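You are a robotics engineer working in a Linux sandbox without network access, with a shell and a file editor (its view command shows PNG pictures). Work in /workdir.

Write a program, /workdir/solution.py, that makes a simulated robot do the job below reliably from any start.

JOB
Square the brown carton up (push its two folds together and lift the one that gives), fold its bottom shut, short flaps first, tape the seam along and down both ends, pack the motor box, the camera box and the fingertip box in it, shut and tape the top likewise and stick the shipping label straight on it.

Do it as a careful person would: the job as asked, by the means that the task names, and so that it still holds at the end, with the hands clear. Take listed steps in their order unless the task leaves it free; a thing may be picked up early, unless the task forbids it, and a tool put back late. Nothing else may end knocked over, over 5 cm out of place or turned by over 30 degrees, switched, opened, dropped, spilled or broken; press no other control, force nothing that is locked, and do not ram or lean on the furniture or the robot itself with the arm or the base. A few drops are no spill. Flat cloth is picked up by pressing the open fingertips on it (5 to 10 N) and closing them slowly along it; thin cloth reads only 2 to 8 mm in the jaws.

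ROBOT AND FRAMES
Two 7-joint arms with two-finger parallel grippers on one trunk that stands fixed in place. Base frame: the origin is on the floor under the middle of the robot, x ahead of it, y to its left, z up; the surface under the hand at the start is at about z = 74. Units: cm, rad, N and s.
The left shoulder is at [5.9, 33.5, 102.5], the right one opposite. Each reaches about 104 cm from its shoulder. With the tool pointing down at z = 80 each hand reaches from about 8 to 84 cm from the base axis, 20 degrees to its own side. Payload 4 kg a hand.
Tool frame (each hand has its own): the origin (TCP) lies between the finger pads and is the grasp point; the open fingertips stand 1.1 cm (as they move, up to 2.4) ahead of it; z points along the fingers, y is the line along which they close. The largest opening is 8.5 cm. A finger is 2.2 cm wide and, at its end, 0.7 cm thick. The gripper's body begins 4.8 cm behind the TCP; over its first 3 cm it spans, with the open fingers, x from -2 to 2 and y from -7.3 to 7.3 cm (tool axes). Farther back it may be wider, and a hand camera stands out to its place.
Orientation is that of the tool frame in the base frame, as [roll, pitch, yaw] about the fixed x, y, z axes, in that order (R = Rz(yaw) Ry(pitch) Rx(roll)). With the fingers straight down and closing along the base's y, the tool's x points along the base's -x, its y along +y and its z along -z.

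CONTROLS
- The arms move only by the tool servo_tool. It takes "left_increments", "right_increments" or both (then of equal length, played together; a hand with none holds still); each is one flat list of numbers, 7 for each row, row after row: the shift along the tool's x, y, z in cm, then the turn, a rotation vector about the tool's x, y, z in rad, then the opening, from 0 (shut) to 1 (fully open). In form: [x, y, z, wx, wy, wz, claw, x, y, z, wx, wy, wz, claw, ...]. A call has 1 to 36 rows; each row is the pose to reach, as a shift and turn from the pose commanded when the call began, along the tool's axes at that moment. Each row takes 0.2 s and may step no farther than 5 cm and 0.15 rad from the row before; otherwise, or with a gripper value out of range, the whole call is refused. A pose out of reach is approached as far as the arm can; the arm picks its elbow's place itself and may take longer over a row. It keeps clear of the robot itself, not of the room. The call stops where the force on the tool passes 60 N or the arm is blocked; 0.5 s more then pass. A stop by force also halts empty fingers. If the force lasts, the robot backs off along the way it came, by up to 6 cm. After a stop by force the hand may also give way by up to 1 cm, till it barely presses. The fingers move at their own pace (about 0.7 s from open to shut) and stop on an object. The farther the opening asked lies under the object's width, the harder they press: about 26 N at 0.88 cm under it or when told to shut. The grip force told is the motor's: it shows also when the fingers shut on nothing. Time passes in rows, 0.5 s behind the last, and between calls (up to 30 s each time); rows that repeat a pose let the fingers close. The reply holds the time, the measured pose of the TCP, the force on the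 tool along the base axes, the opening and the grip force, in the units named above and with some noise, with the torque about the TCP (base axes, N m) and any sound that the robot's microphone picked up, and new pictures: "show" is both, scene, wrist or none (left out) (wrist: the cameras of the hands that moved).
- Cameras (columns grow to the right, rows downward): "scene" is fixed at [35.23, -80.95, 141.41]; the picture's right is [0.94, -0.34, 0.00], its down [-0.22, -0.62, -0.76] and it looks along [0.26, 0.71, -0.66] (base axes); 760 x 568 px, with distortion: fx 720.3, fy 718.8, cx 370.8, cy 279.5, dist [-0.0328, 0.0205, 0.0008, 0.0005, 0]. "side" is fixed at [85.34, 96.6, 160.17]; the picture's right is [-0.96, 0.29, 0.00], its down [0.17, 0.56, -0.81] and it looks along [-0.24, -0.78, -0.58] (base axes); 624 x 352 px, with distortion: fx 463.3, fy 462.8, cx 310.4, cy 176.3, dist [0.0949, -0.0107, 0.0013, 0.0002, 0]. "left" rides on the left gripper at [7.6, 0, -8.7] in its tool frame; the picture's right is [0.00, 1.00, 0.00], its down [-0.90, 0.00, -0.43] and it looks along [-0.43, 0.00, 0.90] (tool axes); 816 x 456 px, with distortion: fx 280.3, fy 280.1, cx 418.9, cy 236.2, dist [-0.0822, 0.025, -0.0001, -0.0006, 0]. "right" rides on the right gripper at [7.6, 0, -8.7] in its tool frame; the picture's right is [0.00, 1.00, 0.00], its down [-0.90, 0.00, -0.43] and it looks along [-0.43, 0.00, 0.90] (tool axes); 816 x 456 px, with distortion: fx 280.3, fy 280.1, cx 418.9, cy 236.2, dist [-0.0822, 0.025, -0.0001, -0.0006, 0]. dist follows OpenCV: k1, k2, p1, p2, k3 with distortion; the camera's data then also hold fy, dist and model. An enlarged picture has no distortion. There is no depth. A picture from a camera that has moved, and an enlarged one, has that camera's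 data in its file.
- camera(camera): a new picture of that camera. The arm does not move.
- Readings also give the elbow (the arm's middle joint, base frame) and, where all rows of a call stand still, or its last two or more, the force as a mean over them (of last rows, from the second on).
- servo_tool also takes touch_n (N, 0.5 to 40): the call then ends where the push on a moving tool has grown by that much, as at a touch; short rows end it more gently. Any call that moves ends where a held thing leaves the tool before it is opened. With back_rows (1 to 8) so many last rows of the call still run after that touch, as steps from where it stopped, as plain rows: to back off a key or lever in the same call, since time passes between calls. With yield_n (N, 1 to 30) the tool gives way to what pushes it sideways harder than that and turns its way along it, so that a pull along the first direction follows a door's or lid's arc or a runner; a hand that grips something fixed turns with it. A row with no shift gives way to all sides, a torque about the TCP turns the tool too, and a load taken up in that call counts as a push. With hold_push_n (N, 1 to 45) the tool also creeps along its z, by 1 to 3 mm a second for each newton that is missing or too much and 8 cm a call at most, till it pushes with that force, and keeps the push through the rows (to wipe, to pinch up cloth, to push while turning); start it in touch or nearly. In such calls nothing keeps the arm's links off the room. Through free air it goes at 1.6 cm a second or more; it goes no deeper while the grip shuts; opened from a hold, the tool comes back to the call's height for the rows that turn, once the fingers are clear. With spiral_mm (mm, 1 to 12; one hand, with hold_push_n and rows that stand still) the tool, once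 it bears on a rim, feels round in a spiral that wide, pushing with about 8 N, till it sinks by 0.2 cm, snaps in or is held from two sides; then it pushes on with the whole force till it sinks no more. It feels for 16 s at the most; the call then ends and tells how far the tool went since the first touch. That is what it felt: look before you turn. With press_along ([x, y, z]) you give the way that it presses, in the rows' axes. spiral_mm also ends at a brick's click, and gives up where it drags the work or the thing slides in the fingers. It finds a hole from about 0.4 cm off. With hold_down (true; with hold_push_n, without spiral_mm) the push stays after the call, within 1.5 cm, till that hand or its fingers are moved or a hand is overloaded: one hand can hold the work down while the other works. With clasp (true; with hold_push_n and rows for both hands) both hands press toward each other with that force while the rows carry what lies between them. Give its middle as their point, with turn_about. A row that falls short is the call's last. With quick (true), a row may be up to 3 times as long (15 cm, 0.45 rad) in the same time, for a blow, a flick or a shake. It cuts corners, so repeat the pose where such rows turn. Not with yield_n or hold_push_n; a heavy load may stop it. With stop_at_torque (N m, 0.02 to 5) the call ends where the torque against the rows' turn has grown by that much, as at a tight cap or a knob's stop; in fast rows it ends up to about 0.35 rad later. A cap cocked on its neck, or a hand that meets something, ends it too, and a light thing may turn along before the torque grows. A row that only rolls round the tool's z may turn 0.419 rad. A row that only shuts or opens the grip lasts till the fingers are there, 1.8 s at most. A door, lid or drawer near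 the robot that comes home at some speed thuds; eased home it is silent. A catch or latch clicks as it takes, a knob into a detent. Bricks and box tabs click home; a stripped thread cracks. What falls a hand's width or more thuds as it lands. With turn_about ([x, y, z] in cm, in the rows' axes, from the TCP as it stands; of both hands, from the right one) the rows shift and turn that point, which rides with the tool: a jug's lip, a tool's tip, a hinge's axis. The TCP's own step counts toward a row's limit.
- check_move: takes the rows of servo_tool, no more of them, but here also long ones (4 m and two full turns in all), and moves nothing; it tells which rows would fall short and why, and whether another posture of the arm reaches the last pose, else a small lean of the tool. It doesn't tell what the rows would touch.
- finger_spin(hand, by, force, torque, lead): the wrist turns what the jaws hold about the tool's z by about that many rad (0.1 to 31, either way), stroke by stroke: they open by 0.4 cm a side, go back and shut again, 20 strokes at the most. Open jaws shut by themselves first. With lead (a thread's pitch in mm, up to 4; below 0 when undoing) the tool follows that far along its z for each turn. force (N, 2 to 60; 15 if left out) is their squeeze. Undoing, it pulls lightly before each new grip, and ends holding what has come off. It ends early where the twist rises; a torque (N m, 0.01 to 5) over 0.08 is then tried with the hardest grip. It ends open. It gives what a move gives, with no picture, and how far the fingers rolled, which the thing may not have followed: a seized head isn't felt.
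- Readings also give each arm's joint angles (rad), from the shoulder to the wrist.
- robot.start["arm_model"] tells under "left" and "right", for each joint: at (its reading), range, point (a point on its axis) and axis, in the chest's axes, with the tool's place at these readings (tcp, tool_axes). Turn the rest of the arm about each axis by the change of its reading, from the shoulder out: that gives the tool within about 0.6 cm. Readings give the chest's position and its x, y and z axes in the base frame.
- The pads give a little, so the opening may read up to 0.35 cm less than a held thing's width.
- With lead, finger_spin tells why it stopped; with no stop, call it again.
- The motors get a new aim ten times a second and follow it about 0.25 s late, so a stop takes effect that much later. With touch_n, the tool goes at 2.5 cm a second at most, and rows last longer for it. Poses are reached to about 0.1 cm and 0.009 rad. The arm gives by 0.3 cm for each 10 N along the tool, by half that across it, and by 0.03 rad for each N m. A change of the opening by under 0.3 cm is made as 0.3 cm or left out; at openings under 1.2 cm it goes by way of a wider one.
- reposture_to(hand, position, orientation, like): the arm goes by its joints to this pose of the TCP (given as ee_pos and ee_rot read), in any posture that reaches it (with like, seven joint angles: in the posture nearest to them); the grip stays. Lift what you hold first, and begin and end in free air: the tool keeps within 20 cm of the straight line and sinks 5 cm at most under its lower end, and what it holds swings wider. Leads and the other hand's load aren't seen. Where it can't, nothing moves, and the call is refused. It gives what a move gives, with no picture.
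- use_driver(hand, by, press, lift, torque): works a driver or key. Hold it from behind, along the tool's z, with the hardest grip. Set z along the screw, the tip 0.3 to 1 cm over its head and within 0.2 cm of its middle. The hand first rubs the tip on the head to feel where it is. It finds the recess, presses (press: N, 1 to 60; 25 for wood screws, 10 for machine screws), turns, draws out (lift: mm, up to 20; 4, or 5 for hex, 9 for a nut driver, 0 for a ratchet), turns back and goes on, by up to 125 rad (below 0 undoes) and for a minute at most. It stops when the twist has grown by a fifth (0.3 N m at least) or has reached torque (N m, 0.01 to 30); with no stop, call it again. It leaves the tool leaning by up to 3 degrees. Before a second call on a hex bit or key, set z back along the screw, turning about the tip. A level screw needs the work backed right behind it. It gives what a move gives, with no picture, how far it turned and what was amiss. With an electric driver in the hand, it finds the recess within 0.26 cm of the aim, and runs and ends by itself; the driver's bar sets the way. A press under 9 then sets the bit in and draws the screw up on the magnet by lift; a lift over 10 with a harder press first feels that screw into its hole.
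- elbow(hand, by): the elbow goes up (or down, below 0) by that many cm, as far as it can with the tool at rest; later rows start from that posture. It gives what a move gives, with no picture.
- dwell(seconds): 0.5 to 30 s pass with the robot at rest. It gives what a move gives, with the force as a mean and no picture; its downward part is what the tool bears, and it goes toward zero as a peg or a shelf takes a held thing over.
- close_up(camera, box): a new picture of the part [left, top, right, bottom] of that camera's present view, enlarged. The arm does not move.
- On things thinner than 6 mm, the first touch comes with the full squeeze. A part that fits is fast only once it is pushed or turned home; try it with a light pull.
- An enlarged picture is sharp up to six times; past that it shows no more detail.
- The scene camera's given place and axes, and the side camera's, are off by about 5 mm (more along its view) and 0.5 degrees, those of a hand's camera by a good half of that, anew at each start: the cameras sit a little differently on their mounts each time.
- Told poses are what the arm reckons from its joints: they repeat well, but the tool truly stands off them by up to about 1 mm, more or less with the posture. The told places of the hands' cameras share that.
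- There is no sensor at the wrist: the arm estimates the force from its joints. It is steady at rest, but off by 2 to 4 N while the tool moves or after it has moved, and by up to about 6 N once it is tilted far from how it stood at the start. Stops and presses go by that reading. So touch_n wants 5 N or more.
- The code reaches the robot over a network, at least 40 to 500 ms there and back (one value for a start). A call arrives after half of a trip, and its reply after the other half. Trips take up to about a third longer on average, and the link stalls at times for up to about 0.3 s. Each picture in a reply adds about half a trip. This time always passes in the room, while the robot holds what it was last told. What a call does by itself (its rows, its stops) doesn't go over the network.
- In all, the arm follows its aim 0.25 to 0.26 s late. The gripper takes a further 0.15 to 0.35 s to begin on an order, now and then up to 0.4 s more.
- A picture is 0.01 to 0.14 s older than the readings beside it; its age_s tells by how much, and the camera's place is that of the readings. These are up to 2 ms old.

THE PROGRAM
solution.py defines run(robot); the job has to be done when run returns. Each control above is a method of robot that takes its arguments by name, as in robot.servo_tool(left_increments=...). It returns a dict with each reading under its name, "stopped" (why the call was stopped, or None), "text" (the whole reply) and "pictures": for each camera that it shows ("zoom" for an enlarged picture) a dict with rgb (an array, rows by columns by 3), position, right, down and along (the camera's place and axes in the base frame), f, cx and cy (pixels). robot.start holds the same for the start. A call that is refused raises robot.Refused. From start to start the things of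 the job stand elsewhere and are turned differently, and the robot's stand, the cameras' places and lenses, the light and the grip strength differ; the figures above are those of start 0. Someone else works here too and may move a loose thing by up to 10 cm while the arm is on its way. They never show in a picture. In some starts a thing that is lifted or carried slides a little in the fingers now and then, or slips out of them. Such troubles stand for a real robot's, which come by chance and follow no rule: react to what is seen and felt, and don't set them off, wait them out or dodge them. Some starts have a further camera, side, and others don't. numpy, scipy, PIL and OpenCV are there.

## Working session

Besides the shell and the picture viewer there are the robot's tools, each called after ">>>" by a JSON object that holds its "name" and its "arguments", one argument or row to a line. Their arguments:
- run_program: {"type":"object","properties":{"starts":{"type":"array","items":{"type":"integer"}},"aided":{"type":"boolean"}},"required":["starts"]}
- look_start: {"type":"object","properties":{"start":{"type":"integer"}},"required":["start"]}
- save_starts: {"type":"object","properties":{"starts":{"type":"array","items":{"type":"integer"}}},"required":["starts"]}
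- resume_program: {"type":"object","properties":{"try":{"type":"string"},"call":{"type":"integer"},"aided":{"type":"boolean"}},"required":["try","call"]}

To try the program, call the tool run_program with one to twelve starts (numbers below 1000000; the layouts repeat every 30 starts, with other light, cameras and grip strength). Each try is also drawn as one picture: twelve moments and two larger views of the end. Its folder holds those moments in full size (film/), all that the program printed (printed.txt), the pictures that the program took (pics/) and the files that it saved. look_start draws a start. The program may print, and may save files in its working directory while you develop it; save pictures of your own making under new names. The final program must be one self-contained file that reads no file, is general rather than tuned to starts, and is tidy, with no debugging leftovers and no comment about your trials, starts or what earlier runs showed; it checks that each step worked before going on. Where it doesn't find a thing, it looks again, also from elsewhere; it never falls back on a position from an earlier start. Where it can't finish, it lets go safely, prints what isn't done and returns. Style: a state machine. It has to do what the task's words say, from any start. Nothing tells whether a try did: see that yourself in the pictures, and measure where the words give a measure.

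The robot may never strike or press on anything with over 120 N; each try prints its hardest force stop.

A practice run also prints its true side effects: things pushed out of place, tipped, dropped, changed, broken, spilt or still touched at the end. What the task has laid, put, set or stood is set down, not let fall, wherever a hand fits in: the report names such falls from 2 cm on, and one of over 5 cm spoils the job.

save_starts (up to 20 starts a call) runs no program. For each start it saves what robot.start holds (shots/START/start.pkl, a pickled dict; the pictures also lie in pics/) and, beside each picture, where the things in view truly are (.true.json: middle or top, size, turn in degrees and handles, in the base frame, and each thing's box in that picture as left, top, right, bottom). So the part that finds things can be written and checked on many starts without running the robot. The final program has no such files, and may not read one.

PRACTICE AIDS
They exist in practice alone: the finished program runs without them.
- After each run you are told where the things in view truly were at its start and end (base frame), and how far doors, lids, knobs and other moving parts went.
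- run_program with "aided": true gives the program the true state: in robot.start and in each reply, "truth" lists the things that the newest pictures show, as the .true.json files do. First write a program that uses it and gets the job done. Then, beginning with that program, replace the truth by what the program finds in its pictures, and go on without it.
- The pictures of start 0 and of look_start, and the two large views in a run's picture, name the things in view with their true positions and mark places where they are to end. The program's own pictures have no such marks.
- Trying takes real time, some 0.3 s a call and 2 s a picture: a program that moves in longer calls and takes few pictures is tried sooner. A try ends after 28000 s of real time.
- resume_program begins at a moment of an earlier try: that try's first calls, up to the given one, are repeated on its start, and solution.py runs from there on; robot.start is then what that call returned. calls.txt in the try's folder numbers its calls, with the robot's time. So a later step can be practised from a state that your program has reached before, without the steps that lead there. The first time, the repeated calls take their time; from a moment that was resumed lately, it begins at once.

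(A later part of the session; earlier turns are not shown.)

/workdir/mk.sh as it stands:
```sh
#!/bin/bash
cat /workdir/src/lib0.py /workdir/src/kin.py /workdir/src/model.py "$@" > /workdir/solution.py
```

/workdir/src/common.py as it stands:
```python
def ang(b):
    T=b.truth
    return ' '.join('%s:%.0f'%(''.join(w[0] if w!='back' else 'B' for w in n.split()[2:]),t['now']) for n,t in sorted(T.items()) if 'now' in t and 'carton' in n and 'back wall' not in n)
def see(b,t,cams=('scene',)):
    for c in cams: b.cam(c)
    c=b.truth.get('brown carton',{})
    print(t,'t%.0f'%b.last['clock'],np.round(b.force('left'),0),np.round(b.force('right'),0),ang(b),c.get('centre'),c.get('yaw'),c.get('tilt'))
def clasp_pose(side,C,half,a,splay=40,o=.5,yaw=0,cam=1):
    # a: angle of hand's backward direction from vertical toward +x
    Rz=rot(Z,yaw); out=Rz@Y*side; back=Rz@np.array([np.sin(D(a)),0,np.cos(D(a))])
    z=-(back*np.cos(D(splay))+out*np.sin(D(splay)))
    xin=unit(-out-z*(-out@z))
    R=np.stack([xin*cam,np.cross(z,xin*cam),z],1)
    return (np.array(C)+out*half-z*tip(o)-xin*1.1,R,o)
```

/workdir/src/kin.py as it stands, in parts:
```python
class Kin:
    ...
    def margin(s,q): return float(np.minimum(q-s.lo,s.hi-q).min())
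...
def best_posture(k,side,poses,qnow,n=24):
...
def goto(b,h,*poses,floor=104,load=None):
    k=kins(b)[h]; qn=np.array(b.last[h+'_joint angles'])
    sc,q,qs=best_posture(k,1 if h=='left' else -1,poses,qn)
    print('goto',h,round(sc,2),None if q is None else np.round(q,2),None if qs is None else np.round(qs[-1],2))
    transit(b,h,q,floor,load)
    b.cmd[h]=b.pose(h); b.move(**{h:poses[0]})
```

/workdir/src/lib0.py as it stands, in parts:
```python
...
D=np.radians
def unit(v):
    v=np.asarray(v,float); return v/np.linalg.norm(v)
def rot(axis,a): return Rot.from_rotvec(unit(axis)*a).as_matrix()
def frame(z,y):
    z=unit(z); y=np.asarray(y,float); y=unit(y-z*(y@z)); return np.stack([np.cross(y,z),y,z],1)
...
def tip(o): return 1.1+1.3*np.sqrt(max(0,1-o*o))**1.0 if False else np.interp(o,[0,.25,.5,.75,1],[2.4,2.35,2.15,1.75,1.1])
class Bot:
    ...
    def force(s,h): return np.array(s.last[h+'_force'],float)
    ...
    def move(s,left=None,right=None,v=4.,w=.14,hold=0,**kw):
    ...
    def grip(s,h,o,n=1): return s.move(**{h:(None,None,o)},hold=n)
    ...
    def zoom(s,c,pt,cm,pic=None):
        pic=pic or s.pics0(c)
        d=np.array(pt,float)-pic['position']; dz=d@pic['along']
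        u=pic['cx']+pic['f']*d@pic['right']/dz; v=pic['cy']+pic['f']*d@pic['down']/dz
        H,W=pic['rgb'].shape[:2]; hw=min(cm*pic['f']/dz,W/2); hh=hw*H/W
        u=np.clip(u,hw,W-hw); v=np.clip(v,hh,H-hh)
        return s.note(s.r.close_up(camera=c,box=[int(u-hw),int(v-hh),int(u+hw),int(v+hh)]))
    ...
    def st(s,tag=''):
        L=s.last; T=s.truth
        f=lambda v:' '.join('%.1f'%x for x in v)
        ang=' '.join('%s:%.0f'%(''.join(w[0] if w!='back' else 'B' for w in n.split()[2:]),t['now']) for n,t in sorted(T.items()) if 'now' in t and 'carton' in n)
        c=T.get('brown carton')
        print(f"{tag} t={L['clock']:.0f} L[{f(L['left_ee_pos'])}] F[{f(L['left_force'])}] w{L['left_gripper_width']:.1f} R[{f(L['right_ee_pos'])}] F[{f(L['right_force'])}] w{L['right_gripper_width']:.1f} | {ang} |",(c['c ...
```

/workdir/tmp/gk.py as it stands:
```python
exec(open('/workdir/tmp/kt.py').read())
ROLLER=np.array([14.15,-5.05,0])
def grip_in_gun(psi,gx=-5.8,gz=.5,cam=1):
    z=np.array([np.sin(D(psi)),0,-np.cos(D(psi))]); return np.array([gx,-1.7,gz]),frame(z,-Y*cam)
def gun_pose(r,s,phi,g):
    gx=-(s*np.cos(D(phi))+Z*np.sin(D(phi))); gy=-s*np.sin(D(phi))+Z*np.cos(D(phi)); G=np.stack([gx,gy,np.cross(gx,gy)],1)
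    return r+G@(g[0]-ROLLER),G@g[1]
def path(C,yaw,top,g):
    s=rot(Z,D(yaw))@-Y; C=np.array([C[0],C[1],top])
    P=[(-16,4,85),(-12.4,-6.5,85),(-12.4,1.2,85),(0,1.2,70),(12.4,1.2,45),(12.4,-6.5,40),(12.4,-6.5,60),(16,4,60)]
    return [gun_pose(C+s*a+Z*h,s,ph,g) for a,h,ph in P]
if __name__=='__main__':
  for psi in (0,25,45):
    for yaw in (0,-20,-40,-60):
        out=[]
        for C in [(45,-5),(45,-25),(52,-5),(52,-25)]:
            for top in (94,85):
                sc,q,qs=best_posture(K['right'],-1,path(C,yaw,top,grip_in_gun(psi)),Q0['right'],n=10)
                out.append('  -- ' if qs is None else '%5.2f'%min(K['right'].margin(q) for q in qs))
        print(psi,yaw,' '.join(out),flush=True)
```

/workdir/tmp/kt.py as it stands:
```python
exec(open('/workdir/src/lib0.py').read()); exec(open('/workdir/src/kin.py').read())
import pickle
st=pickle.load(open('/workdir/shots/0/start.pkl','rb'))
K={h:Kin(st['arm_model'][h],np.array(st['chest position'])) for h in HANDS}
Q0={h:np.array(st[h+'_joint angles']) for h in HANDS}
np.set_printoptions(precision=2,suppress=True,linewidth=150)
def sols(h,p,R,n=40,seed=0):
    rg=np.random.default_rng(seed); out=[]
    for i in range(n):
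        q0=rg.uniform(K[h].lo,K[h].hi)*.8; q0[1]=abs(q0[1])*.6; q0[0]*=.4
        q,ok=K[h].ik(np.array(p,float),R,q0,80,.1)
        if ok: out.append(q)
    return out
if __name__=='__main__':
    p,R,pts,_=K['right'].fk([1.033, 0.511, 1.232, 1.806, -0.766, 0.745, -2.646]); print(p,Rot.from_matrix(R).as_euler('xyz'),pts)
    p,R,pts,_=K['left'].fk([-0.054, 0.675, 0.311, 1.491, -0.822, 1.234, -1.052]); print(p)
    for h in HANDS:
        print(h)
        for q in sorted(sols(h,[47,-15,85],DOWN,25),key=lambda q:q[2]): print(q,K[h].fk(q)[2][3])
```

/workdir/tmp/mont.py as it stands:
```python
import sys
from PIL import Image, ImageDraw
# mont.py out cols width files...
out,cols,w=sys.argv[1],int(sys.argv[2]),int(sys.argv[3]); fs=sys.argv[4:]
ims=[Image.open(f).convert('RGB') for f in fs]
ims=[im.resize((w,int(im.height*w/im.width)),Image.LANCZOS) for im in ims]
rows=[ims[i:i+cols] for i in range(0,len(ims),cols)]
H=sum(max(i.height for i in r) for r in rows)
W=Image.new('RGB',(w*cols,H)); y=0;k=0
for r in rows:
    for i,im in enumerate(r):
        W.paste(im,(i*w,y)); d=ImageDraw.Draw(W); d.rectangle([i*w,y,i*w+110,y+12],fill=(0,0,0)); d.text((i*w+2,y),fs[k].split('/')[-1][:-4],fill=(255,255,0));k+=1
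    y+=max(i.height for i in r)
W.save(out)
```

```bash
cd /workdir && sed -i "s/^if __name__=='__main__':/if __name__=='__main__' and 0:/" tmp/kt.py && cat > tmp/gk2.py <<'EOF'
__name__='x'
exec(open('/workdir/tmp/gk.py').read())
Cs=[(42,-5),(42,-25),(55,-5),(55,-25),(65,-15)]
print(Cs)
for psi in (0,45):
    for yaw in (-60,-75,-90,-105,-120,-135,-150,-165,180,165,150,135,120,90,60):
        out=[]
        for C in Cs:
            for top in (94,85):
                m=-1
                for cam in ((1,-1) if psi==0 else (1,)):
                    sc,q,qs=best_posture(K['right'],-1,path(C,yaw,top,grip_in_gun(psi,cam=cam)),Q0['right'],n=8)
                    if qs is not None: m=max(m,min(K['right'].margin(q) for q in qs))
                out.append('  -- ' if m<0 else '%5.2f'%m)
            out.append('|')
        print('%3d %4d'%(psi,yaw),' '.join(out),flush=True)
EOF
time python tmp/gk2.py
```

```text
[(42, -5), (42, -25), (55, -5), (55, -25), (65, -15)]
  0  -60  0.26  0.28 |  0.03  0.04 |   --    --  |   --    --  |   --    --  |
  0  -75   --    --  |  0.15  0.38 |   --    --  |   --    --  |   --    --  |
  0  -90   --    --  |  0.06  0.08 |  0.00  0.03 |  0.28  0.32 |   --    --  |
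  0 -105   --    --  |   --    --  |   --    --  |   --   0.00 |  0.10  0.13 |
  0 -120   --    --  |   --    --  |   --    --  |   --    --  |   --    --  |
  0 -135   --    --  |   --    --  |  0.00   --  |   --    --  |   --   0.00 |
  0 -150   --    --  |   --    --  |  0.15  0.06 |   --    --  |  0.19  0.16 |
  0 -165   --    --  |   --    --  |  0.01   --  |   --    --  |  0.30  0.22 |
  0  180   --    --  |   --    --  |   --    --  |   --    --  |  0.15  0.13 |
  0  165   --    --  |   --    --  |  0.12  0.03 |   --    --  |  0.15  0.09 |
  0  150  0.21  0.17 |   --    --  |   --    --  |   --    --  |  0.29  0.20 |
  0  135   --    --  |   --    --  |   --    --  |  0.09  0.00 |   --    --  |
  0  120   --    --  |  0.15  0.12 |   --    --  |  0.16   --  |   --    --  |
  0   90   --    --  |  0.03   --  |   --    --  |   --    --  |   --    --  |
  0   60   --    --  |   --    --  |   --    --  |   --    --  |   --    --  |
 45  -60   --    --  |  0.00  0.04 |   --    --  |   --    --  |   --    --  |
 45  -75   --    --  |  0.03  0.01 |   --    --  |   --    --  |   --    --  |
 45  -90   --    --  |   --    --  |   --    --  |   --    --  |   --    --  |
 45 -105  0.03   --  |   --    --  |   --    --  |   --    --  |   --    --  |
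 45 -120  0.30  0.13 |   --    --  |  0.31  0.18 |   --    --  |  0.10   --  |
 45 -135  0.32  0.30 |  0.09   --  |  0.35  0.47 |  0.09   --  |  0.45  0.34 |
 45 -150  0.34  0.18 |  0.06  0.09 |  0.26  0.43 |  0.34  0.23 |  0.42  0.52 |
 45 -165  0.28  0.07 |  0.27  0.05 |  0.22  0.41 |  0.34  0.30 |  0.39  0.55 |
 45  180  0.01  0.08 |  0.18   --  |   --    --  |  0.42  0.25 |  0.28  0.40 |
 45  165   --    --  |  0.14   --  |   --    --  |  0.36  0.16 |   --    --  |
 45  150   --    --  |  0.13   --  |   --    --  |   --    --  |   --    --  |
 45  135   --    --  |   --    --  |   --    --  |   --    --  |   --    --  |
 45  120   --    --  |   --    --  |   --    --  |   --    --  |   --    --  |
 45   90   --    --  |   --    --  |   --    --  |   --    --  |   --    --  |
 45   60   --    --  |   --    --  |   --    --  |   --    --  |   --    --  |
real	1m5.441s
user	1m3.679s
sys	0m0.057s
```

```bash
cd /workdir && cat >> src/common.py <<'EOF'
def carton(b):
    T=b.truth
    l=np.array(T['brown carton left wall']['centre']); r=np.array(T['brown carton right wall']['centre'])
    return (l+r)/2,unit((l-r)*[1,1,0])
def up(p,dz): return (p[0]+Z*dz,)+tuple(p[1:])
ROLLER=np.array([14.15,-5.05,0])
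def grip_in_gun(psi,gx=-5.8,gz=.5,cam=1):
    z=np.array([np.sin(D(psi)),0,-np.cos(D(psi))]); return np.array([gx,-1.7,gz]),frame(z,-Y*cam)
def gun_pose(r,s,phi,g):
    gx=-(s*np.cos(D(phi))+Z*np.sin(D(phi))); gy=-s*np.sin(D(phi))+Z*np.cos(D(phi)); G=np.stack([gx,gy,np.cross(gx,gy)],1)
    return r+G@(g[0]-ROLLER),G@g[1]
def flap_pose(H,out,th,r,t,gap=1.0,cam=1):
    # closed fingertip on a flap hinged at H (outward normal out), flap angle th from upright, hand leaning out by t
    d=Z*np.cos(D(th))-out*np.sin(D(th)); n=out*np.cos(D(th))+Z*np.sin(D(th))
    z=-(Z*np.cos(D(t))+out*np.sin(D(t))); xo=unit(out-z*(out@z))*cam
    R=np.stack([xo,np.cross(z,xo),z],1)
    return (H+d*r+n*gap-z*1.6,R,0)
EOF
cat > src/e6.py <<'EOF'
def run(robot):
    b=Bot(robot); see(b,'s',('scene','side'))
    C,u=carton(b); print(C,u); v=np.cross(u,Z)
    P=lambda s,a,half,dz:clasp_pose(s,C+Z*dz,half,a,splay=35,cam=-1)
    b.move(left=[P(1,65,14,0),P(1,10,17,16)],right=[P(-1,65,14,0),P(-1,10,17,16)])
    T=np.array([C[0],C[1],C[2]+5.3])
    S=lambda s,th:flap_pose(T+u*s*11,u*s,th,6.5,np.interp(th,[0,90,140],[45,20,15]),gap=1.3)
    for h,s in (('left',1),('right',-1)):
        goto(b,h,up(S(s,-20),8),S(s,-20),S(s,135),floor=100)
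    b.move(left=S(1,-20),right=S(-1,-20))
    for ts in (range(0,61,10),range(70,101,10),range(110,136,5)):
        b.move(left=[S(1,t) for t in ts],right=[S(-1,t) for t in ts],v=1.5,hold=2); see(b,ts[-1],('scene','side'))
    b.move(left=[S(1,100),S(1,60),up(S(1,60),12)],right=[S(-1,100),S(-1,60),up(S(-1,60),12)],v=2); see(b,'rel',('scene','side'))
    Lf=lambda s,th:flap_pose(T+v*s*9.2-Z*.2,v*s,th,5.5,np.interp(th,[0,90],[30,25]),gap=1.3)
    for h,s in (('left',-1),('right',1)):
        goto(b,h,up(Lf(s,-25),10),Lf(s,-25),Lf(s,90),floor=104)
    b.move(left=Lf(-1,-25),right=Lf(1,-25))
    for ts in (range(0,61,10),range(70,91,10),range(95,101,5)):
        b.move(left=[Lf(-1,t) for t in ts],right=[Lf(1,t) for t in ts],v=1.5,hold=2); see(b,ts[-1],('scene','side'))
    b.move(left=[Lf(-1,70),Lf(-1,30),up(Lf(-1,30),12)],right=[Lf(1,70),Lf(1,30),up(Lf(1,30),12)],v=2); see(b,'rel',('scene','side'))
EOF
./mk.sh src/common.py src/e6.py
```

```text
(no output)
```

>>> {"name": "resume_program", "arguments": {
  "try": "017_start17",
  "call": 126,
  "aided": true
}}

```text
start 17: the program crashed; ended at 321 s after 22 calls; force stops 0; side effects: none; picture: runs/019_start17/film.png
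truly, at the start (base frame, cm): brown carton middle [47.5, -15.9, 74.2], turned -90.0 degrees; motor box middle [34.8, 15.4, 76.0], turned -173.0 degrees; brown carton inside top [43.0, -15.9, 83.4], turned -90.0 degrees; camera box middle [37.1, 24.5, 75.7], turned 124.0 degrees; fingertip box middle [47.4, 11.3, 75.5], turned -44.0 degrees; shipping label middle [59.0, 8.0, 81.5], turned -90.0 degrees; label feeder middle [61.6, 8.0, 77.7], turned -90.0 degrees; masking tape middle [58.5, 27.0, 75.2], turned -90.0 degrees; brown carton back wall middle [47.5, -34.1, 75.2], turned to 178.0 degrees (shut 90.0, open 0.0); brown carton right wall middle [47.5, -36.0, 74.5], turned to 2.0 degrees (shut 90.0, open 0.0); brown carton back bottom flap middle [37.8, -34.1, 75.2], turned to 0.0 degrees (shut 90.0, open 0.0); brown carton back top flap middle [57.2, -34.1, 75.2], turned to 0.0 degrees (shut 90.0, open 0.0); brown carton left wall middle [47.5, -14.0, 74.9], turned to 2.0 degrees (shut 90.0, open 0.0); brown carton right bottom flap middle [38.2, -36.0, 74.5], turned to -0.0 degrees (shut 90.0, open 0.0); brown carton right top flap middle [56.8, -36.0, 74.5], turned to -0.0 degrees (shut 90.0, open 0.0); brown carton left bottom flap middle [38.2, -14.0, 74.9], turned to 0.0 degrees (shut 90.0, open 0.0)
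truly, at the end (base frame, cm): brown carton middle [35.3, -16.9, 88.2], turned -90.0 degrees; motor box middle [34.8, 15.4, 76.0], turned -173.0 degrees; brown carton inside top [44.6, -16.9, 92.7], turned -90.0 degrees; camera box middle [37.1, 24.5, 75.7], turned 124.0 degrees; fingertip box middle [47.4, 11.3, 75.5], turned -44.0 degrees; shipping label middle [59.0, 8.0, 81.5], turned -90.0 degrees; brown carton front bottom flap middle [35.3, -16.9, 97.9], turned to 0.0 degrees (shut 90.0, open 0.0); brown carton right bottom flap middle [44.6, -23.8, 94.4], turned to 71.9 degrees (shut 90.0, open 0.0); brown carton back bottom flap middle [53.9, -17.2, 97.9], turned to 0.0 degrees (shut 90.0, open 0.0); brown carton left bottom flap middle [44.6, -10.2, 94.4], turned to 71.4 degrees (shut 90.0, open 0.0); brown carton right wall middle [44.5, -28.2, 88.2], turned to 89.4 degrees (shut 90.0, open 0.0); brown carton back wall middle [53.9, -17.2, 88.2], turned to 90.6 degrees (shut 90.0, open 0.0); brown carton left wall middle [44.7, -5.8, 88.2], turned to 89.4 degrees (shut 90.0, open 0.0); brown carton front top flap middle [35.4, -16.9, 78.6], turned to 1.1 degrees (shut 90.0, open 0.0); brown carton right top flap middle [44.5, -28.2, 79.0], turned to -0.0 degrees (shut 90.0, open 0.0); brown carton back top flap middle [53.9, -17.2, 78.6], turned to 0.1 degrees (shut 90.0, open 0.0)
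truly, parts that move: brown carton back wall turns from 90 (shut) to 0 (open) degrees: 178 at the start, 89.3 to 178 on the way, 90.6 at the end; brown carton right wall turns from 90 (shut) to 0 (open) degrees: 2 at the start, 2 to 90.7 on the way, 89.4 at the end; brown carton back bottom flap turns from 90 (shut) to 0 (open) degrees: 0 at the start, 0 to 0 on the way, 0 at the end; brown carton back top flap turns from 90 (shut) to 0 (open) degrees: 0 at the start, -0.4 to 0.2 on the way, 0.1 at the end; brown carton left wall turns from 90 (shut) to 0 (open) degrees: 2 at the start, 2 to 90.7 on the way, 89.4 at the end; brown carton right bottom flap turns from 90 (shut) to 0 (open) degrees: -0 at the start, -0 to 130.4 on the way, 71.9 at the end; brown carton right top flap turns from 90 (shut) to 0 (open) degrees: -0 at the start, -0 to -0 on the way, -0 at the end; brown carton left bottom flap turns from 90 (shut) to 0 (open) degrees: 0 at the start, 0 to 129.7 on the way, 71.4 at the end
s t280 [ 1. -2.  0.] [0. 3. 1.] Bbf:0 Btf:-0 fbf:0 lbf:0 ltf:0 lw:91 rbf:-0 rtf:-0 rw:91 [35.4, -17.1, 88.2] -90.0 90
[ 44.65 -17.    88.2 ] [0.00446424 0.99999004 0.        ]
goto left 2.49 [-0.36  0.46 -0.97  1.67 -0.42  0.84 -1.83] [ 0.6   0.66 -0.25  1.42 -0.05  0.88 -2.32]
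goto right 2.77 [-1.14  0.55 -1.    1.57 -0.32  1.42 -1.32] [-0.47  0.46 -0.7   1.91  0.03  0.82 -1.77]
60 t296 [-1.  3.  2.] [ 2. -1.  3.] Bbf:0 Btf:0 fbf:0 ftf:1 lbf:54 ltf:0 lw:89 rbf:55 rtf:-0 rw:89 [35.4, -16.9, 88.2] -90.0 90
100 t299 [0. 1. 4.] [-0. -1.  4.] Bbf:0 Btf:0 fbf:0 ftf:1 lbf:93 ltf:0 lw:89 rbf:94 rtf:-0 rw:89 [35.4, -16.9, 88.2] -90.0 90
135 t302 [-0. -3.  4.] [1. 1. 5.] Bbf:0 Btf:-0 fbf:0 ftf:1 lbf:130 ltf:0 lw:89 rbf:130 rtf:-0 rw:89 [35.3, -16.9, 88.2] -90.0 90
rel t306 [-0. -2.  0.] [1. 1. 1.] Bbf:0 Btf:0 fbf:0 ftf:1 lbf:71 ltf:0 lw:89 rbf:72 rtf:-0 rw:89 [35.3, -16.9, 88.2] -90.0 90
goto left 2.1 [ 1.13  0.53 -0.44  1.19  0.74  1.46  1.55] [ 0.96  0.68 -0.39  1.31  0.73  1.15  1.6 ]
goto right -99 None None
Traceback (most recent call last):
  File "solution.py", line 248, in run
    goto(b,h,up(Lf(s,-25),10),Lf(s,-25),Lf(s,90),floor=104)
    ~~~~^^^^^^^^^^^^^^^^^^^^^^^^^^^^^^^^^^^^^^^^^^^^^^^^^^^
  File "solution.py", line 199, in goto
    transit(b,h,q,floor,load)
    ~~~~~~~^^^^^^^^^^^^^^^^^^
  File "solution.py", line 177, in transit
    need=min(0,clearance(k,q0,other,floor,load),clearance(k,qg,other,floor,load))-.5
                                                ~~~~~~~~~^^^^^^^^^^^^^^^^^^^^^^^
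  File "solution.py", line 166, in clearance
    B=balls(k,q,load)
  File "solution.py", line 160, in balls
    p,R,pts,_=k.fk(q)
              ~~~~^^^
  File "solution.py", line 105, in fk
    a=q[i]-s.at[i]; K=s.K[i]
      ~^^^
TypeError: 'NoneType' object is not subscriptable
```

```bash
cd /workdir && cat runs/019_start17/calls.txt | tail -8 && cat >> src/common.py <<'EOF'
def lean(out,t,cam=1):
    z=-(Z*np.cos(D(t))+out*np.sin(D(t))); xo=unit(out-z*(out@z))*cam
    return np.stack([xo,np.cross(z,xo),z],1)
def at(p,R,o=0.,back=0.): return (p-R[:,2]*(tip(o)-back),R,o)
EOF
cat > src/e7.py <<'EOF'
def run(robot):
    b=Bot(robot); see(b,'s',('scene','side'))
    C,u=carton(b); print(C,u); v=np.cross(u,Z)
    T=np.array([C[0],C[1],C[2]+5.1])
    def Lf(s,th):
        out=-v*s; d=Z*np.cos(D(th))-out*np.sin(D(th)); n=out*np.cos(D(th))+Z*np.sin(D(th))
        return at(T+out*9.2+d*np.interp(th,[0,90],[7,5.5])+n*1.0,lean(u*s,30),0,.6)
    top=lambda s:(Lf(s,-25)[0]+Z*9,lean(u*s,30),0)
    b.move(left=[(b.cmd['left'][0]*[1,1,0]+Z*top(1)[0][2],),top(1),Lf(1,-25)],right=[(b.cmd['right'][0]*[1,1,0]+Z*top(1)[0][2],),top(-1),Lf(-1,-25)])
    for ts in (range(0,61,10),range(70,91,10),range(95,101,5)):
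        b.move(left=[Lf(1,t) for t in ts],right=[Lf(-1,t) for t in ts],v=1.5,hold=2); see(b,ts[-1],('scene','side'))
    b.move(left=[Lf(1,70),Lf(1,30),up(Lf(1,30),6)],right=[Lf(-1,70),Lf(-1,30),up(Lf(-1,30),6)],v=2); see(b,'rel',('scene','side'))
    b.move(right=(np.array([45,-50,105]),))
    H=lambda dz:at(T+u*6+Z*dz,lean(u,30),1.)
    b.move(left=[H(12),H(7)]); 
    for dz in (2,1,.6,.2,-.2): b.move(left=H(dz),v=1,hold=2); see(b,dz,('scene','side'))
    # gun
    g=grip_in_gun(45); G=rot(Z,D(10)); O=np.array([50.9,-59.6,76.9])
    p=O+G@g[0]; R=G@g[1]
    goto(b,'right',(p+Z*18,R,.7),(p,R),floor=92); 
    b.move(right=(p+Z*8,R,.7)); b.cam('right'); print({k:v for k,v in b.truth.items() if 'carton' not in k and 'tape' in k})
    b.move(right=(p,R,.7),v=1.5); b.cam('right'); b.st()
    b.grip('right',0,3); b.cam('right'); b.st()
    b.move(right=(p+Z*12,),v=1.5); b.cam('right'); b.zoom('side',p+Z*12+X*5,20); b.st();  print({k:v for k,v in b.truth.items() if 'carton' not in k and 'tape' in k})
EOF
./mk.sh src/common.py src/e7.py
```

```text
141 302.3 s servo_tool
142 302.6 s camera
143 303.1 s camera
144 306.3 s servo_tool
145 306.6 s camera
146 307.0 s camera
147 319.5 s reposture_to
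148 320.5 s servo_tool
```

>>> {"name": "resume_program", "arguments": {
  "try": "019_start17",
  "call": 146,
  "aided": true
}}

```text
start 17: the program ran to its end; ended at 361 s after 44 calls; force stops 0; side effects: pk gun is still touched; picture: runs/020_start17/film.png
truly, at the start (base frame, cm): brown carton middle [47.5, -15.9, 74.2], turned -90.0 degrees; motor box middle [34.8, 15.4, 76.0], turned -173.0 degrees; brown carton inside top [43.0, -15.9, 83.4], turned -90.0 degrees; camera box middle [37.1, 24.5, 75.7], turned 124.0 degrees; fingertip box middle [47.4, 11.3, 75.5], turned -44.0 degrees; shipping label middle [59.0, 8.0, 81.5], turned -90.0 degrees; label feeder middle [61.6, 8.0, 77.7], turned -90.0 degrees; masking tape middle [58.5, 27.0, 75.2], turned -90.0 degrees; brown carton back wall middle [47.5, -34.1, 75.2], turned to 178.0 degrees (shut 90.0, open 0.0); brown carton right wall middle [47.5, -36.0, 74.5], turned to 2.0 degrees (shut 90.0, open 0.0); brown carton back bottom flap middle [37.8, -34.1, 75.2], turned to 0.0 degrees (shut 90.0, open 0.0); brown carton back top flap middle [57.2, -34.1, 75.2], turned to 0.0 degrees (shut 90.0, open 0.0); brown carton left wall middle [47.5, -14.0, 74.9], turned to 2.0 degrees (shut 90.0, open 0.0); brown carton right bottom flap middle [38.2, -36.0, 74.5], turned to -0.0 degrees (shut 90.0, open 0.0); brown carton right top flap middle [56.8, -36.0, 74.5], turned to -0.0 degrees (shut 90.0, open 0.0); brown carton left bottom flap middle [38.2, -14.0, 74.9], turned to 0.0 degrees (shut 90.0, open 0.0)
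truly, at the end (base frame, cm): brown carton middle [41.2, -18.2, 88.2], turned -152.0 degrees; motor box middle [34.8, 15.4, 76.0], turned -173.0 degrees; camera box middle [37.1, 24.5, 75.7], turned 124.0 degrees; fingertip box middle [47.4, 11.3, 75.5], turned -44.0 degrees; shipping label middle [59.0, 8.0, 81.5], turned -90.0 degrees; red tape gun middle [50.9, -59.5, 88.7], turned 10.0 degrees; brown carton front bottom flap middle [41.2, -18.3, 97.9], turned to 1.3 degrees (shut 90.0, open 0.0); brown carton left bottom flap middle [51.2, -23.3, 94.4], turned to 71.4 degrees (shut 90.0, open 0.0); brown carton left wall middle [55.2, -21.4, 88.2], turned to 88.4 degrees (shut 90.0, open 0.0); brown carton front top flap middle [41.2, -18.3, 78.6], turned to 1.2 degrees (shut 90.0, open 0.0); brown carton right bottom flap middle [39.3, -29.8, 94.4], turned to 71.7 degrees (shut 90.0, open 0.0); pen pot middle [52.5, -77.0, 78.9], turned -90.0 degrees; brown carton left top flap middle [55.2, -21.4, 78.9], turned to 0.0 degrees (shut 90.0, open 0.0); brown carton right wall middle [35.3, -31.8, 88.2], turned to 88.4 degrees (shut 90.0, open 0.0); brown carton back bottom flap middle [49.3, -34.8, 97.9], turned to 1.4 degrees (shut 90.0, open 0.0); brown carton back wall middle [49.3, -34.9, 88.2], turned to 91.6 degrees (shut 90.0, open 0.0)
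truly, parts that move: brown carton back wall turns from 90 (shut) to 0 (open) degrees: 178 at the start, 89.3 to 178 on the way, 91.6 at the end; brown carton right wall turns from 90 (shut) to 0 (open) degrees: 2 at the start, 2 to 90.7 on the way, 88.4 at the end; brown carton back bottom flap turns from 90 (shut) to 0 (open) degrees: 0 at the start, 0 to 6.9 on the way, 1.4 at the end; brown carton back top flap turns from 90 (shut) to 0 (open) degrees: 0 at the start, -0.4 to 16.1 on the way, 4.7 at the end; brown carton left wall turns from 90 (shut) to 0 (open) degrees: 2 at the start, 2 to 90.7 on the way, 88.4 at the end; brown carton right bottom flap turns from 90 (shut) to 0 (open) degrees: -0 at the start, -0 to 130.4 on the way, 71.7 at the end; brown carton right top flap turns from 90 (shut) to 0 (open) degrees: -0 at the start, -0 to -0 on the way, -0 at the end; brown carton left bottom flap turns from 90 (shut) to 0 (open) degrees: 0 at the start, 0 to 129.7 on the way, 71.4 at the end
comma
60 t313 [-3.  1.  4.] [4. 2. 3.] Bbf:7 Btf:11 fbf:7 ftf:-0 lbf:71 ltf:0 lw:90 rbf:72 rtf:-0 rw:90 [37.5, -17.1, 88.2] -93.0 90
STOP: stopped in row 7 (right hand): the arm was blocked (hand on something outside); the comman
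90 t316 [-4.  1.  3.] [2. 1. 4.] Bbf:7 Btf:14 fbf:7 ftf:-2 lbf:72 ltf:0 lw:90 rbf:72 rtf:-0 rw:90 [38.6, -17.2, 88.2] -93.0 91
STOP: stopped in row 6 (right hand): the arm was blocked (hand on something outside); the comman
100 t319 [-4.  2.  3.] [4. 2. 6.] Bbf:7 Btf:16 fbf:7 ftf:-1 lbf:72 ltf:0 lw:90 rbf:72 rtf:-0 rw:90 [39.3, -17.2, 88.2] -94.0 91
STOP: stopped in row 6 (right hand): the arm was blocked (hand on something outside); the comman
rel t322 [-3.  1.  1.] [3. 0. 5.] Bbf:7 Btf:12 fbf:7 ftf:1 lbf:72 ltf:0 lw:90 rbf:72 rtf:-0 rw:90 [39.2, -17.0, 88.2] -95.0 91
2 t330 [ 0. -1.  0.] [0. 2. 1.] Bbf:1 Btf:5 fbf:1 ftf:1 lbf:71 ltf:0 lw:88 rbf:72 rtf:-0 rw:88 [41.2, -18.2, 88.2] -152.0 90
1 t332 [ 0. -1.  1.] [0. 2. 1.] Bbf:1 Btf:5 fbf:1 ftf:1 lbf:71 ltf:0 lw:88 rbf:72 rtf:-0 rw:88 [41.2, -18.2, 88.2] -152.0 90
0.6 t334 [-0. -1.  1.] [0. 2. 2.] Bbf:1 Btf:5 fbf:1 ftf:1 lbf:71 ltf:0 lw:88 rbf:72 rtf:-0 rw:88 [41.2, -18.2, 88.2] -152.0 90
0.2 t336 [ 0. -1.  1.] [0. 2. 2.] Bbf:1 Btf:5 fbf:1 ftf:1 lbf:71 ltf:0 lw:88 rbf:72 rtf:-0 rw:88 [41.2, -18.2, 88.2] -152.0 90
-0.2 t339 [-1. -1.  1.] [0. 2. 1.] Bbf:1 Btf:5 fbf:1 ftf:1 lbf:71 ltf:0 lw:88 rbf:72 rtf:-0 rw:88 [41.2, -18.2, 88.2] -152.0 90
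goto right 2.37 [-1.14  0.42 -0.08  2.01  2.01 -0.79 -1.04] [-1.2   0.87 -0.17  2.09  1.46 -0.62 -0.25]
{'red tape gun': {'name': 'red tape gun', 'centre': [50.9, -59.6, 76.9], 'size': [30.7, 12.5, 5.8], 'yaw': 10.0, 'tilt': 0, 'foot_top_z': [74.0, 79.8], 'handles': [[42.0, -62.9, 76.9]]}}
 t=354 L[44.6 -10.7 93.9] F[-0.2 -1.7 0.3] w8.5 R[45.5 -62.2 77.4] F[0.6 1.0 2.7] w5.9 | Bbf:1 Btf:5 Bw:92 fbf:1 ftf:1 lbf:71 ltf:0 lw:88 rbf:72 rtf:-0 rw:88 | ([41.2, -18.2, 88.2], -152.0, 90)
 t=357 L[44.6 -10.7 93.9] F[-0.2 -1.5 0.2] w8.5 R[45.5 -62.2 77.5] F[0.5 1.4 3.6] w2.2 | Bbf:1 Btf:5 Bw:92 fbf:1 ftf:1 lbf:71 ltf:0 lw:88 rbf:72 rtf:-0 rw:88 | ([41.2, -18.2, 88.2], -152.0, 90)
 t=360 L[44.6 -10.7 93.9] F[-0.5 -1.4 0.2] w8.5 R[45.4 -62.2 89.5] F[1.2 -0.4 -2.3] w2.2 | Bbf:1 Btf:5 Bw:92 fbf:1 ftf:1 lbf:71 ltf:0 lw:88 rbf:72 rtf:-0 rw:88 | ([41.2, -18.2, 88.2], -152.0, 90)
{'red tape gun': {'name': 'red tape gun', 'centre': [50.9, -59.5, 88.7], 'size': [30.7, 12.5, 5.8], 'yaw': 10.0, 'tilt': 1, 'foot_top_z': [85.5, 92.0], 'handles': [[42.0, -62.8, 89.0]]}}
```

```bash
cd /workdir && head -8 runs/020_start17/printed.txt; ls runs/020_start17/pics/*.png | xargs -n1 basename | tr '\n' ' '; P=runs/020_start17/pics; python tmp/mont.py tmp/m.png 2 700 $(ls $P/*scene.png | sed -n 2p) $(ls $P/*side.png | sed -n 2p) $(ls $P/*right.png | tail -1) $(ls $P/*zoom*.png $P/*side.png | sort | tail -1)
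```

```text
s t307 [-0. -1.  0.] [1. 1. 0.] Bbf:0 Btf:0 fbf:0 lbf:71 ltf:0 lw:89 rbf:72 rtf:-0 rw:89 [35.3, -16.9, 88.2] -90.0 90
[ 44.6 -17.   88.2] [0.00892822 0.99996014 0.        ]
STOP: stopped in row 10 (right hand): the arm was blocked (hand on something outside); the comma
60 t313 [-3.  1.  4.] [4. 2. 3.] Bbf:7 Btf:11 fbf:7 ftf:-0 lbf:71 ltf:0 lw:90 rbf:72 rtf:-0 rw:90 [37.5, -17.1, 88.2] -93.0 90
STOP: stopped in row 7 (right hand): the arm was blocked (hand on something outside); the comman
90 t316 [-4.  1.  3.] [2. 1. 4.] Bbf:7 Btf:14 fbf:7 ftf:-2 lbf:72 ltf:0 lw:90 rbf:72 rtf:-0 rw:90 [38.6, -17.2, 88.2] -93.0 91
STOP: stopped in row 6 (right hand): the arm was blocked (hand on something outside); the comman
100 t319 [-4.  2.  3.] [4. 2. 6.] Bbf:7 Btf:16 fbf:7 ftf:-1 lbf:72 ltf:0 lw:90 rbf:72 rtf:-0 rw:90 [39.3, -17.2, 88.2] -94.0 91
183_side.png 184_scene.png 185_side.png 188_scene.png 189_side.png 191_scene.png 192_side.png 194_scene.png 195_side.png 197_scene.png 198_side.png 202_scene.png 203_side.png 205_scene.png 206_side.png 208_scene.png 209_side.png 211_scene.png 212_side.png 214_scene.png 215_side.png 220_right.png 222_right.png 224_right.png 227_right.png 228_zoom.png 
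```

View /workdir/tmp/m.png

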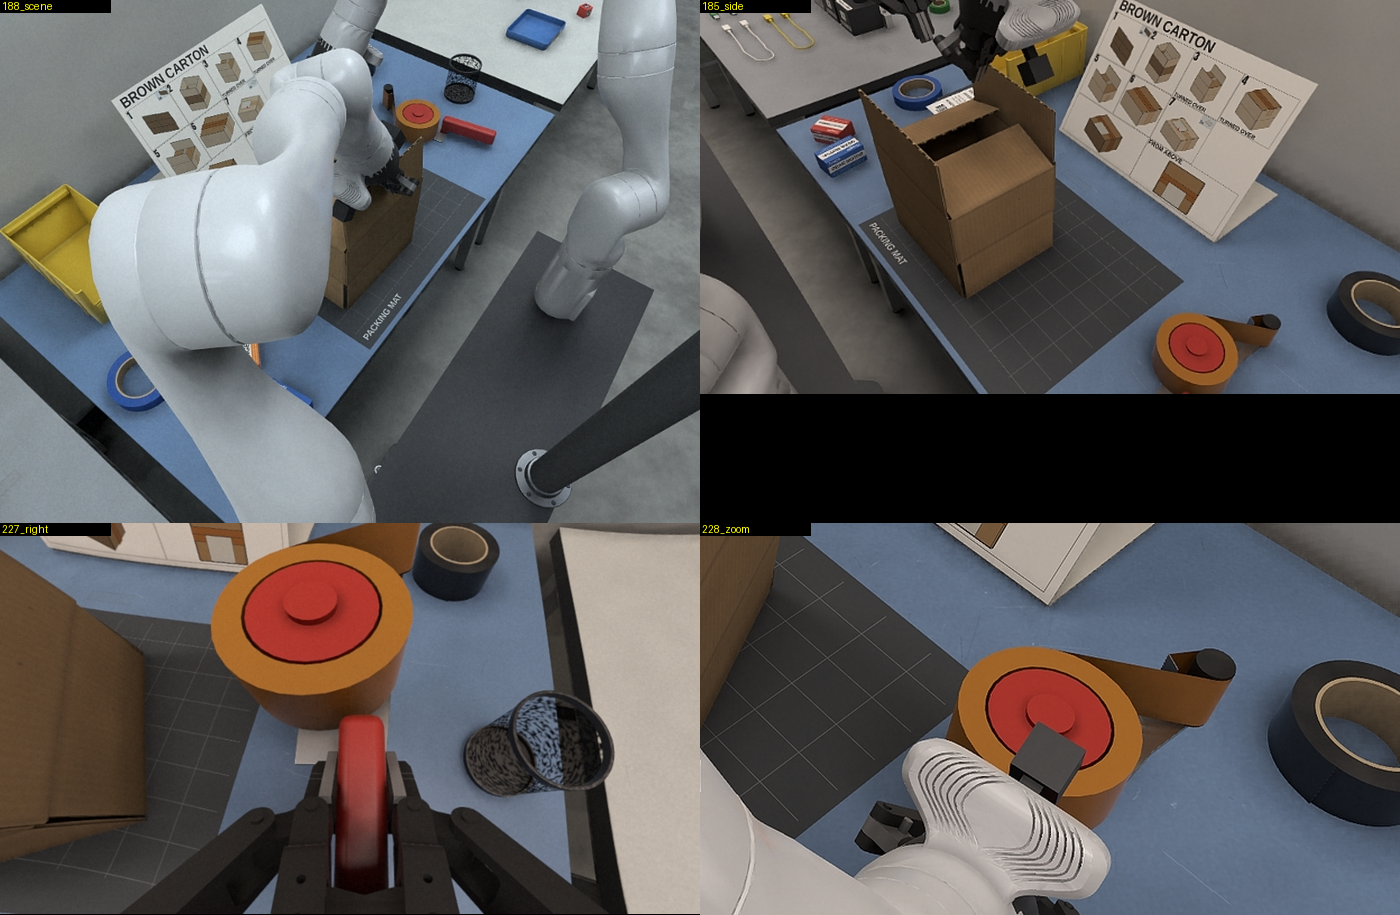

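```bash
cd /workdir && P=runs/020_start17/pics; python tmp/mont.py tmp/m.png 2 700 $P/189_side.png $P/195_side.png; sed -n '147,156p' runs/020_start17/calls.txt; cat runs/020_start17/calls.txt | head -3
```

```text
147 307.5 s camera
148 307.9 s camera
149 310.5 s servo_tool
150 313.1 s servo_tool
151 313.4 s camera
152 314.0 s camera
153 316.2 s servo_tool
154 316.5 s camera
155 317.0 s camera
156 319.1 s servo_tool
1 3.7 s servo_tool
2 6.6 s servo_tool
3 9.4 s servo_tool
```

View /workdir/tmp/m.png

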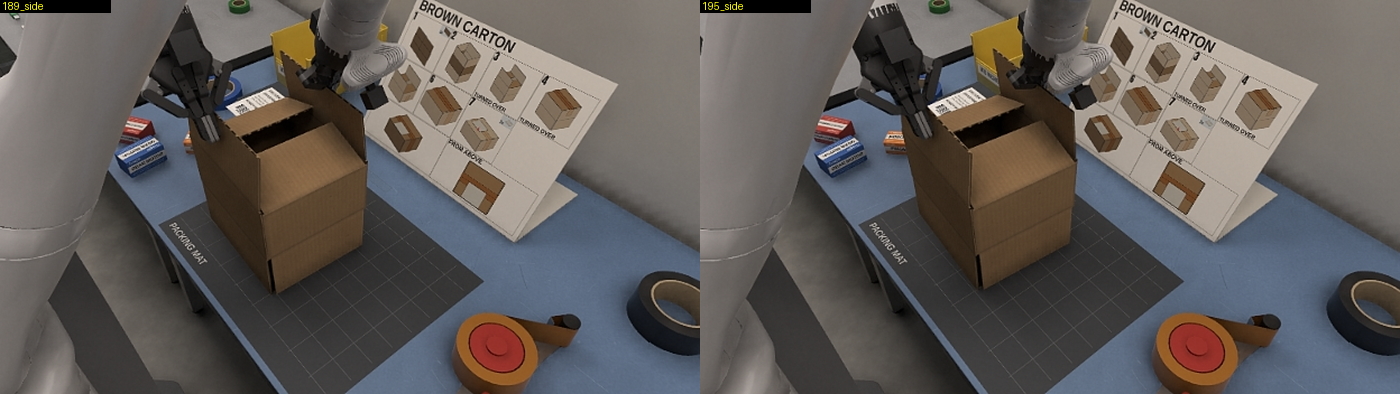

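```bash
cd /workdir
cat > src/e7.py <<'EOF'
def run(robot):
    b=Bot(robot); see(b,'s',('scene','side'))
    C,u=carton(b); print(C,u); v=np.cross(u,Z)
    T=np.array([C[0],C[1],C[2]+5.1])
    RL=rot(v,-D(12))@lean(-v,30); RR=rot(v,D(12))@lean(v,0)
    def Lf(s,th):
        out=-v*s; d=Z*np.cos(D(th))-out*np.sin(D(th)); n=out*np.cos(D(th))+Z*np.sin(D(th))
        return at(T+out*9.2+d*np.interp(th,[0,90],[7.2,5.5])+n*1.4,RL if s>0 else RR,0,1.0)
    b.move(left=up(b.cmd['left'],3),right=up(b.cmd['right'],3))
    for h,s in (('right',-1),('left',1)):
        goto(b,h,up(Lf(s,-20),10),Lf(s,-20),Lf(s,90),floor=104)
    b.move(left=Lf(1,-20),right=Lf(-1,-20))
    for ts in (range(0,61,10),range(70,91,10),range(95,101,5)):
        b.move(left=[Lf(1,t) for t in ts],right=[Lf(-1,t) for t in ts],v=1.5,hold=2); see(b,ts[-1],('side',))
    b.move(left=[Lf(1,70),Lf(1,30),up(Lf(1,30),6)],right=[Lf(-1,70),Lf(-1,30),up(Lf(-1,30),6)],v=2); see(b,'rel',('scene','side'))
    g=grip_in_gun(45); G=rot(Z,D(10)); O=np.array([50.9,-59.6,76.9])
    p=O+G@g[0]; R=G@g[1]
    goto(b,'right',(p+Z*22,R,.7),(p,R),floor=92); 
    H=lambda dz:at(T+u*6+Z*dz,lean(u,30,-1),1.)
    goto(b,'left',H(12),H(0),floor=100); b.move(left=H(7))
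    for dz in (2,1,.6,.2,-.2): b.move(left=H(dz),v=1,hold=2); see(b,dz,('side',))
    b.move(right=(p+Z*8,R,.7)); b.move(right=(p,R,.7),v=1.5)
    b.grip('right',0,3); b.st()
    b.move(right=(p+Z*20,),v=2); b.st()
EOF
./mk.sh src/common.py src/e7.py
```

```text
(no output)
```

>>> {"name": "resume_program", "arguments": {
  "try": "019_start17",
  "call": 146,
  "aided": true
}}

```text
start 17: the program ran to its end; ended at 375 s after 37 calls; force stops 0; side effects: pk gun is still touched; picture: runs/021_start17/film.png
truly, at the start (base frame, cm): brown carton middle [47.5, -15.9, 74.2], turned -90.0 degrees; motor box middle [34.8, 15.4, 76.0], turned -173.0 degrees; brown carton inside top [43.0, -15.9, 83.4], turned -90.0 degrees; camera box middle [37.1, 24.5, 75.7], turned 124.0 degrees; fingertip box middle [47.4, 11.3, 75.5], turned -44.0 degrees; shipping label middle [59.0, 8.0, 81.5], turned -90.0 degrees; label feeder middle [61.6, 8.0, 77.7], turned -90.0 degrees; masking tape middle [58.5, 27.0, 75.2], turned -90.0 degrees; brown carton back wall middle [47.5, -34.1, 75.2], turned to 178.0 degrees (shut 90.0, open 0.0); brown carton right wall middle [47.5, -36.0, 74.5], turned to 2.0 degrees (shut 90.0, open 0.0); brown carton back bottom flap middle [37.8, -34.1, 75.2], turned to 0.0 degrees (shut 90.0, open 0.0); brown carton back top flap middle [57.2, -34.1, 75.2], turned to 0.0 degrees (shut 90.0, open 0.0); brown carton left wall middle [47.5, -14.0, 74.9], turned to 2.0 degrees (shut 90.0, open 0.0); brown carton right bottom flap middle [38.2, -36.0, 74.5], turned to -0.0 degrees (shut 90.0, open 0.0); brown carton right top flap middle [56.8, -36.0, 74.5], turned to -0.0 degrees (shut 90.0, open 0.0); brown carton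 left bottom flap middle [38.2, -14.0, 74.9], turned to 0.0 degrees (shut 90.0, open 0.0)
truly, at the end (base frame, cm): brown carton middle [44.1, -23.0, 88.2], turned -105.0 degrees; motor box middle [34.8, 15.4, 76.0], turned -173.0 degrees; brown carton inside top [53.1, -25.4, 92.7], turned -105.0 degrees; camera box middle [37.1, 24.5, 75.7], turned 124.0 degrees; fingertip box middle [47.4, 11.3, 75.5], turned -44.0 degrees; shipping label middle [59.0, 8.0, 81.5], turned -90.0 degrees; red tape gun middle [50.9, -59.5, 96.8], turned 10.0 degrees; brown carton left bottom flap middle [54.6, -19.1, 94.4], turned to 71.3 degrees (shut 90.0, open 0.0); brown carton front bottom flap middle [44.2, -23.1, 97.9], turned to 1.1 degrees (shut 90.0, open 0.0); brown carton left wall middle [55.9, -14.9, 88.2], turned to 88.1 degrees (shut 90.0, open 0.0); brown carton left top flap middle [55.9, -14.9, 79.0], turned to 0.0 degrees (shut 90.0, open 0.0); brown carton front top flap middle [44.1, -23.0, 78.6], turned to 0.1 degrees (shut 90.0, open 0.0); brown carton right bottom flap middle [51.4, -32.3, 94.4], turned to 71.5 degrees (shut 90.0, open 0.0); brown carton back bottom flap middle [62.0, -28.3, 97.9], turned to -0.6 degrees (shut 90.0, open 0.0); pen pot middle [52.5, -77.0, 78.9], turned -90.0 degrees; brown carton back wall middle [61.9, -28.3, 88.2], turned to 91.9 degrees (shut 90.0, open 0.0)
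truly, parts that move: brown carton back wall turns from 90 (shut) to 0 (open) degrees: 178 at the start, 90.1 to 178 on the way, 91.9 at the end; brown carton right wall turns from 90 (shut) to 0 (open) degrees: 2 at the start, 2 to 89.9 on the way, 88.1 at the end; brown carton back bottom flap turns from 90 (shut) to 0 (open) degrees: 0 at the start, -0.6 to 7.1 on the way, -0.6 at the end; brown carton back top flap turns from 90 (shut) to 0 (open) degrees: 0 at the start, -0.9 to 2.4 on the way, -0.8 at the end; brown carton left wall turns from 90 (shut) to 0 (open) degrees: 2 at the start, 2 to 89.9 on the way, 88.1 at the end; brown carton right bottom flap turns from 90 (shut) to 0 (open) degrees: -0 at the start, -0 to 72.2 on the way, 71.5 at the end; brown carton right top flap turns from 90 (shut) to 0 (open) degrees: -0 at the start, -0 to -0 on the way, -0 at the end; brown carton left bottom flap turns from 90 (shut) to 0 (open) degrees: 0 at the start, 0 to 72 on the way, 71.3 at the end
.] [1. 1. 0.] Bbf:0 Btf:0 fbf:0 lbf:71 ltf:0 lw:89 rbf:72 rtf:-0 rw:89 [35.3, -16.9, 88.2] -90.0 90
[ 44.6 -17.   88.2] [0.00892822 0.99996014 0.        ]
goto right 2.49 [-0.1   0.58 -0.59  0.96  0.12  1.59 -0.4 ] [-0.21  0.46 -0.62  1.68  0.07  1.01 -0.39]
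goto left 2.31 [ 0.68  0.59 -1.2   1.37  1.11  1.5   1.22] [ 0.62  0.73 -0.95  1.58  1.25  1.11  1.13]
STOP: stopped in row 9 (right hand): the arm was blocked; the commanded pose is now the measured
60 t331 [-3.  0.  1.] [4. 1. 1.] Bbf:7 Btf:0 fbf:7 ftf:-0 lbf:72 ltf:0 lw:90 rbf:72 rtf:-0 rw:90 [37.4, -17.6, 88.4] -87.0 90
STOP: stopped in row 7 (right hand): the arm was blocked; the commanded pose is now the measured
90 t334 [-2.  0.  1.] [3. 2. 4.] Bbf:7 Btf:2 fbf:6 ftf:1 lbf:72 ltf:0 lw:90 rbf:72 rtf:-0 rw:90 [38.0, -17.6, 88.2] -86.0 90
STOP: stopped in row 7 (right hand): the arm was blocked; the commanded pose is now the measured
100 t336 [-4.  1. -0.] [4. 0. 3.] Bbf:7 Btf:2 fbf:5 ftf:-0 lbf:72 ltf:0 lw:90 rbf:72 rtf:-0 rw:90 [38.6, -17.7, 88.2] -86.0 90
STOP: stopped in row 6 (right hand): the arm was blocked; the commanded pose is now the measured
rel t339 [-3. -0.  2.] [8. 2. 2.] Bbf:7 Btf:-1 fbf:6 ftf:-0 lbf:72 ltf:0 lw:90 rbf:72 rtf:-0 rw:90 [38.3, -17.6, 88.2] -85.0 90
goto right 2.36 [-1.22  0.35 -0.19  1.95  2.15 -0.83 -1.21] [-1.28  0.88 -0.28  2.09  1.48 -0.54 -0.23]
goto left 2.72 [-0.    0.7  -1.2   1.37  0.41  1.02  0.5 ] [ 0.02  0.81 -1.08  1.59  0.5   0.72  0.47]
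2 t358 [-0. -1.  1.] [1. 2. 3.] Bbf:-1 Btf:-1 fbf:1 ftf:0 lbf:71 ltf:0 lw:88 rbf:72 rtf:-0 rw:88 [44.1, -23.0, 88.2] -105.0 90
1 t360 [-0. -1.  2.] [1. 2. 3.] Bbf:-1 Btf:-1 fbf:1 ftf:0 lbf:71 ltf:0 lw:88 rbf:72 rtf:-0 rw:88 [44.1, -23.0, 88.2] -105.0 90
0.6 t362 [ 1. -1.  2.] [1. 2. 3.] Bbf:-1 Btf:-1 fbf:1 ftf:0 lbf:71 ltf:0 lw:88 rbf:72 rtf:-0 rw:88 [44.1, -23.0, 88.2] -105.0 90
0.2 t364 [ 0. -1.  2.] [1. 2. 3.] Bbf:-1 Btf:-1 fbf:1 ftf:0 lbf:71 ltf:0 lw:88 rbf:72 rtf:-0 rw:88 [44.1, -23.0, 88.2] -105.0 90
-0.2 t366 [-1. -1.  2.] [1. 2. 3.] Bbf:-1 Btf:-1 fbf:1 ftf:0 lbf:71 ltf:0 lw:88 rbf:72 rtf:-0 rw:88 [44.1, -23.0, 88.2] -105.0 90
 t=372 L[44.7 -10.5 94.1] F[-0.9 -1.4 1.2] w8.5 R[45.5 -62.2 77.4] F[1.3 1.0 2.9] w2.2 | Bbf:-1 Btf:-1 Bw:92 fbf:1 ftf:0 lbf:71 ltf:0 lw:88 rbf:72 rtf:-0 rw:88 | ([44.1, -23.0, 88.2], -105.0, 90)
 t=375 L[44.7 -10.5 94.0] F[-1.0 -1.4 1.6] w8.5 R[45.5 -62.2 97.4] F[-0.7 -0.9 -2.4] w2.2 | Bbf:-1 Btf:-1 Bw:92 fbf:1 ftf:0 lbf:71 ltf:0 lw:88 rbf:72 rtf:-0 rw:88 | ([44.1, -23.0, 88.2], -105.0, 90)
```

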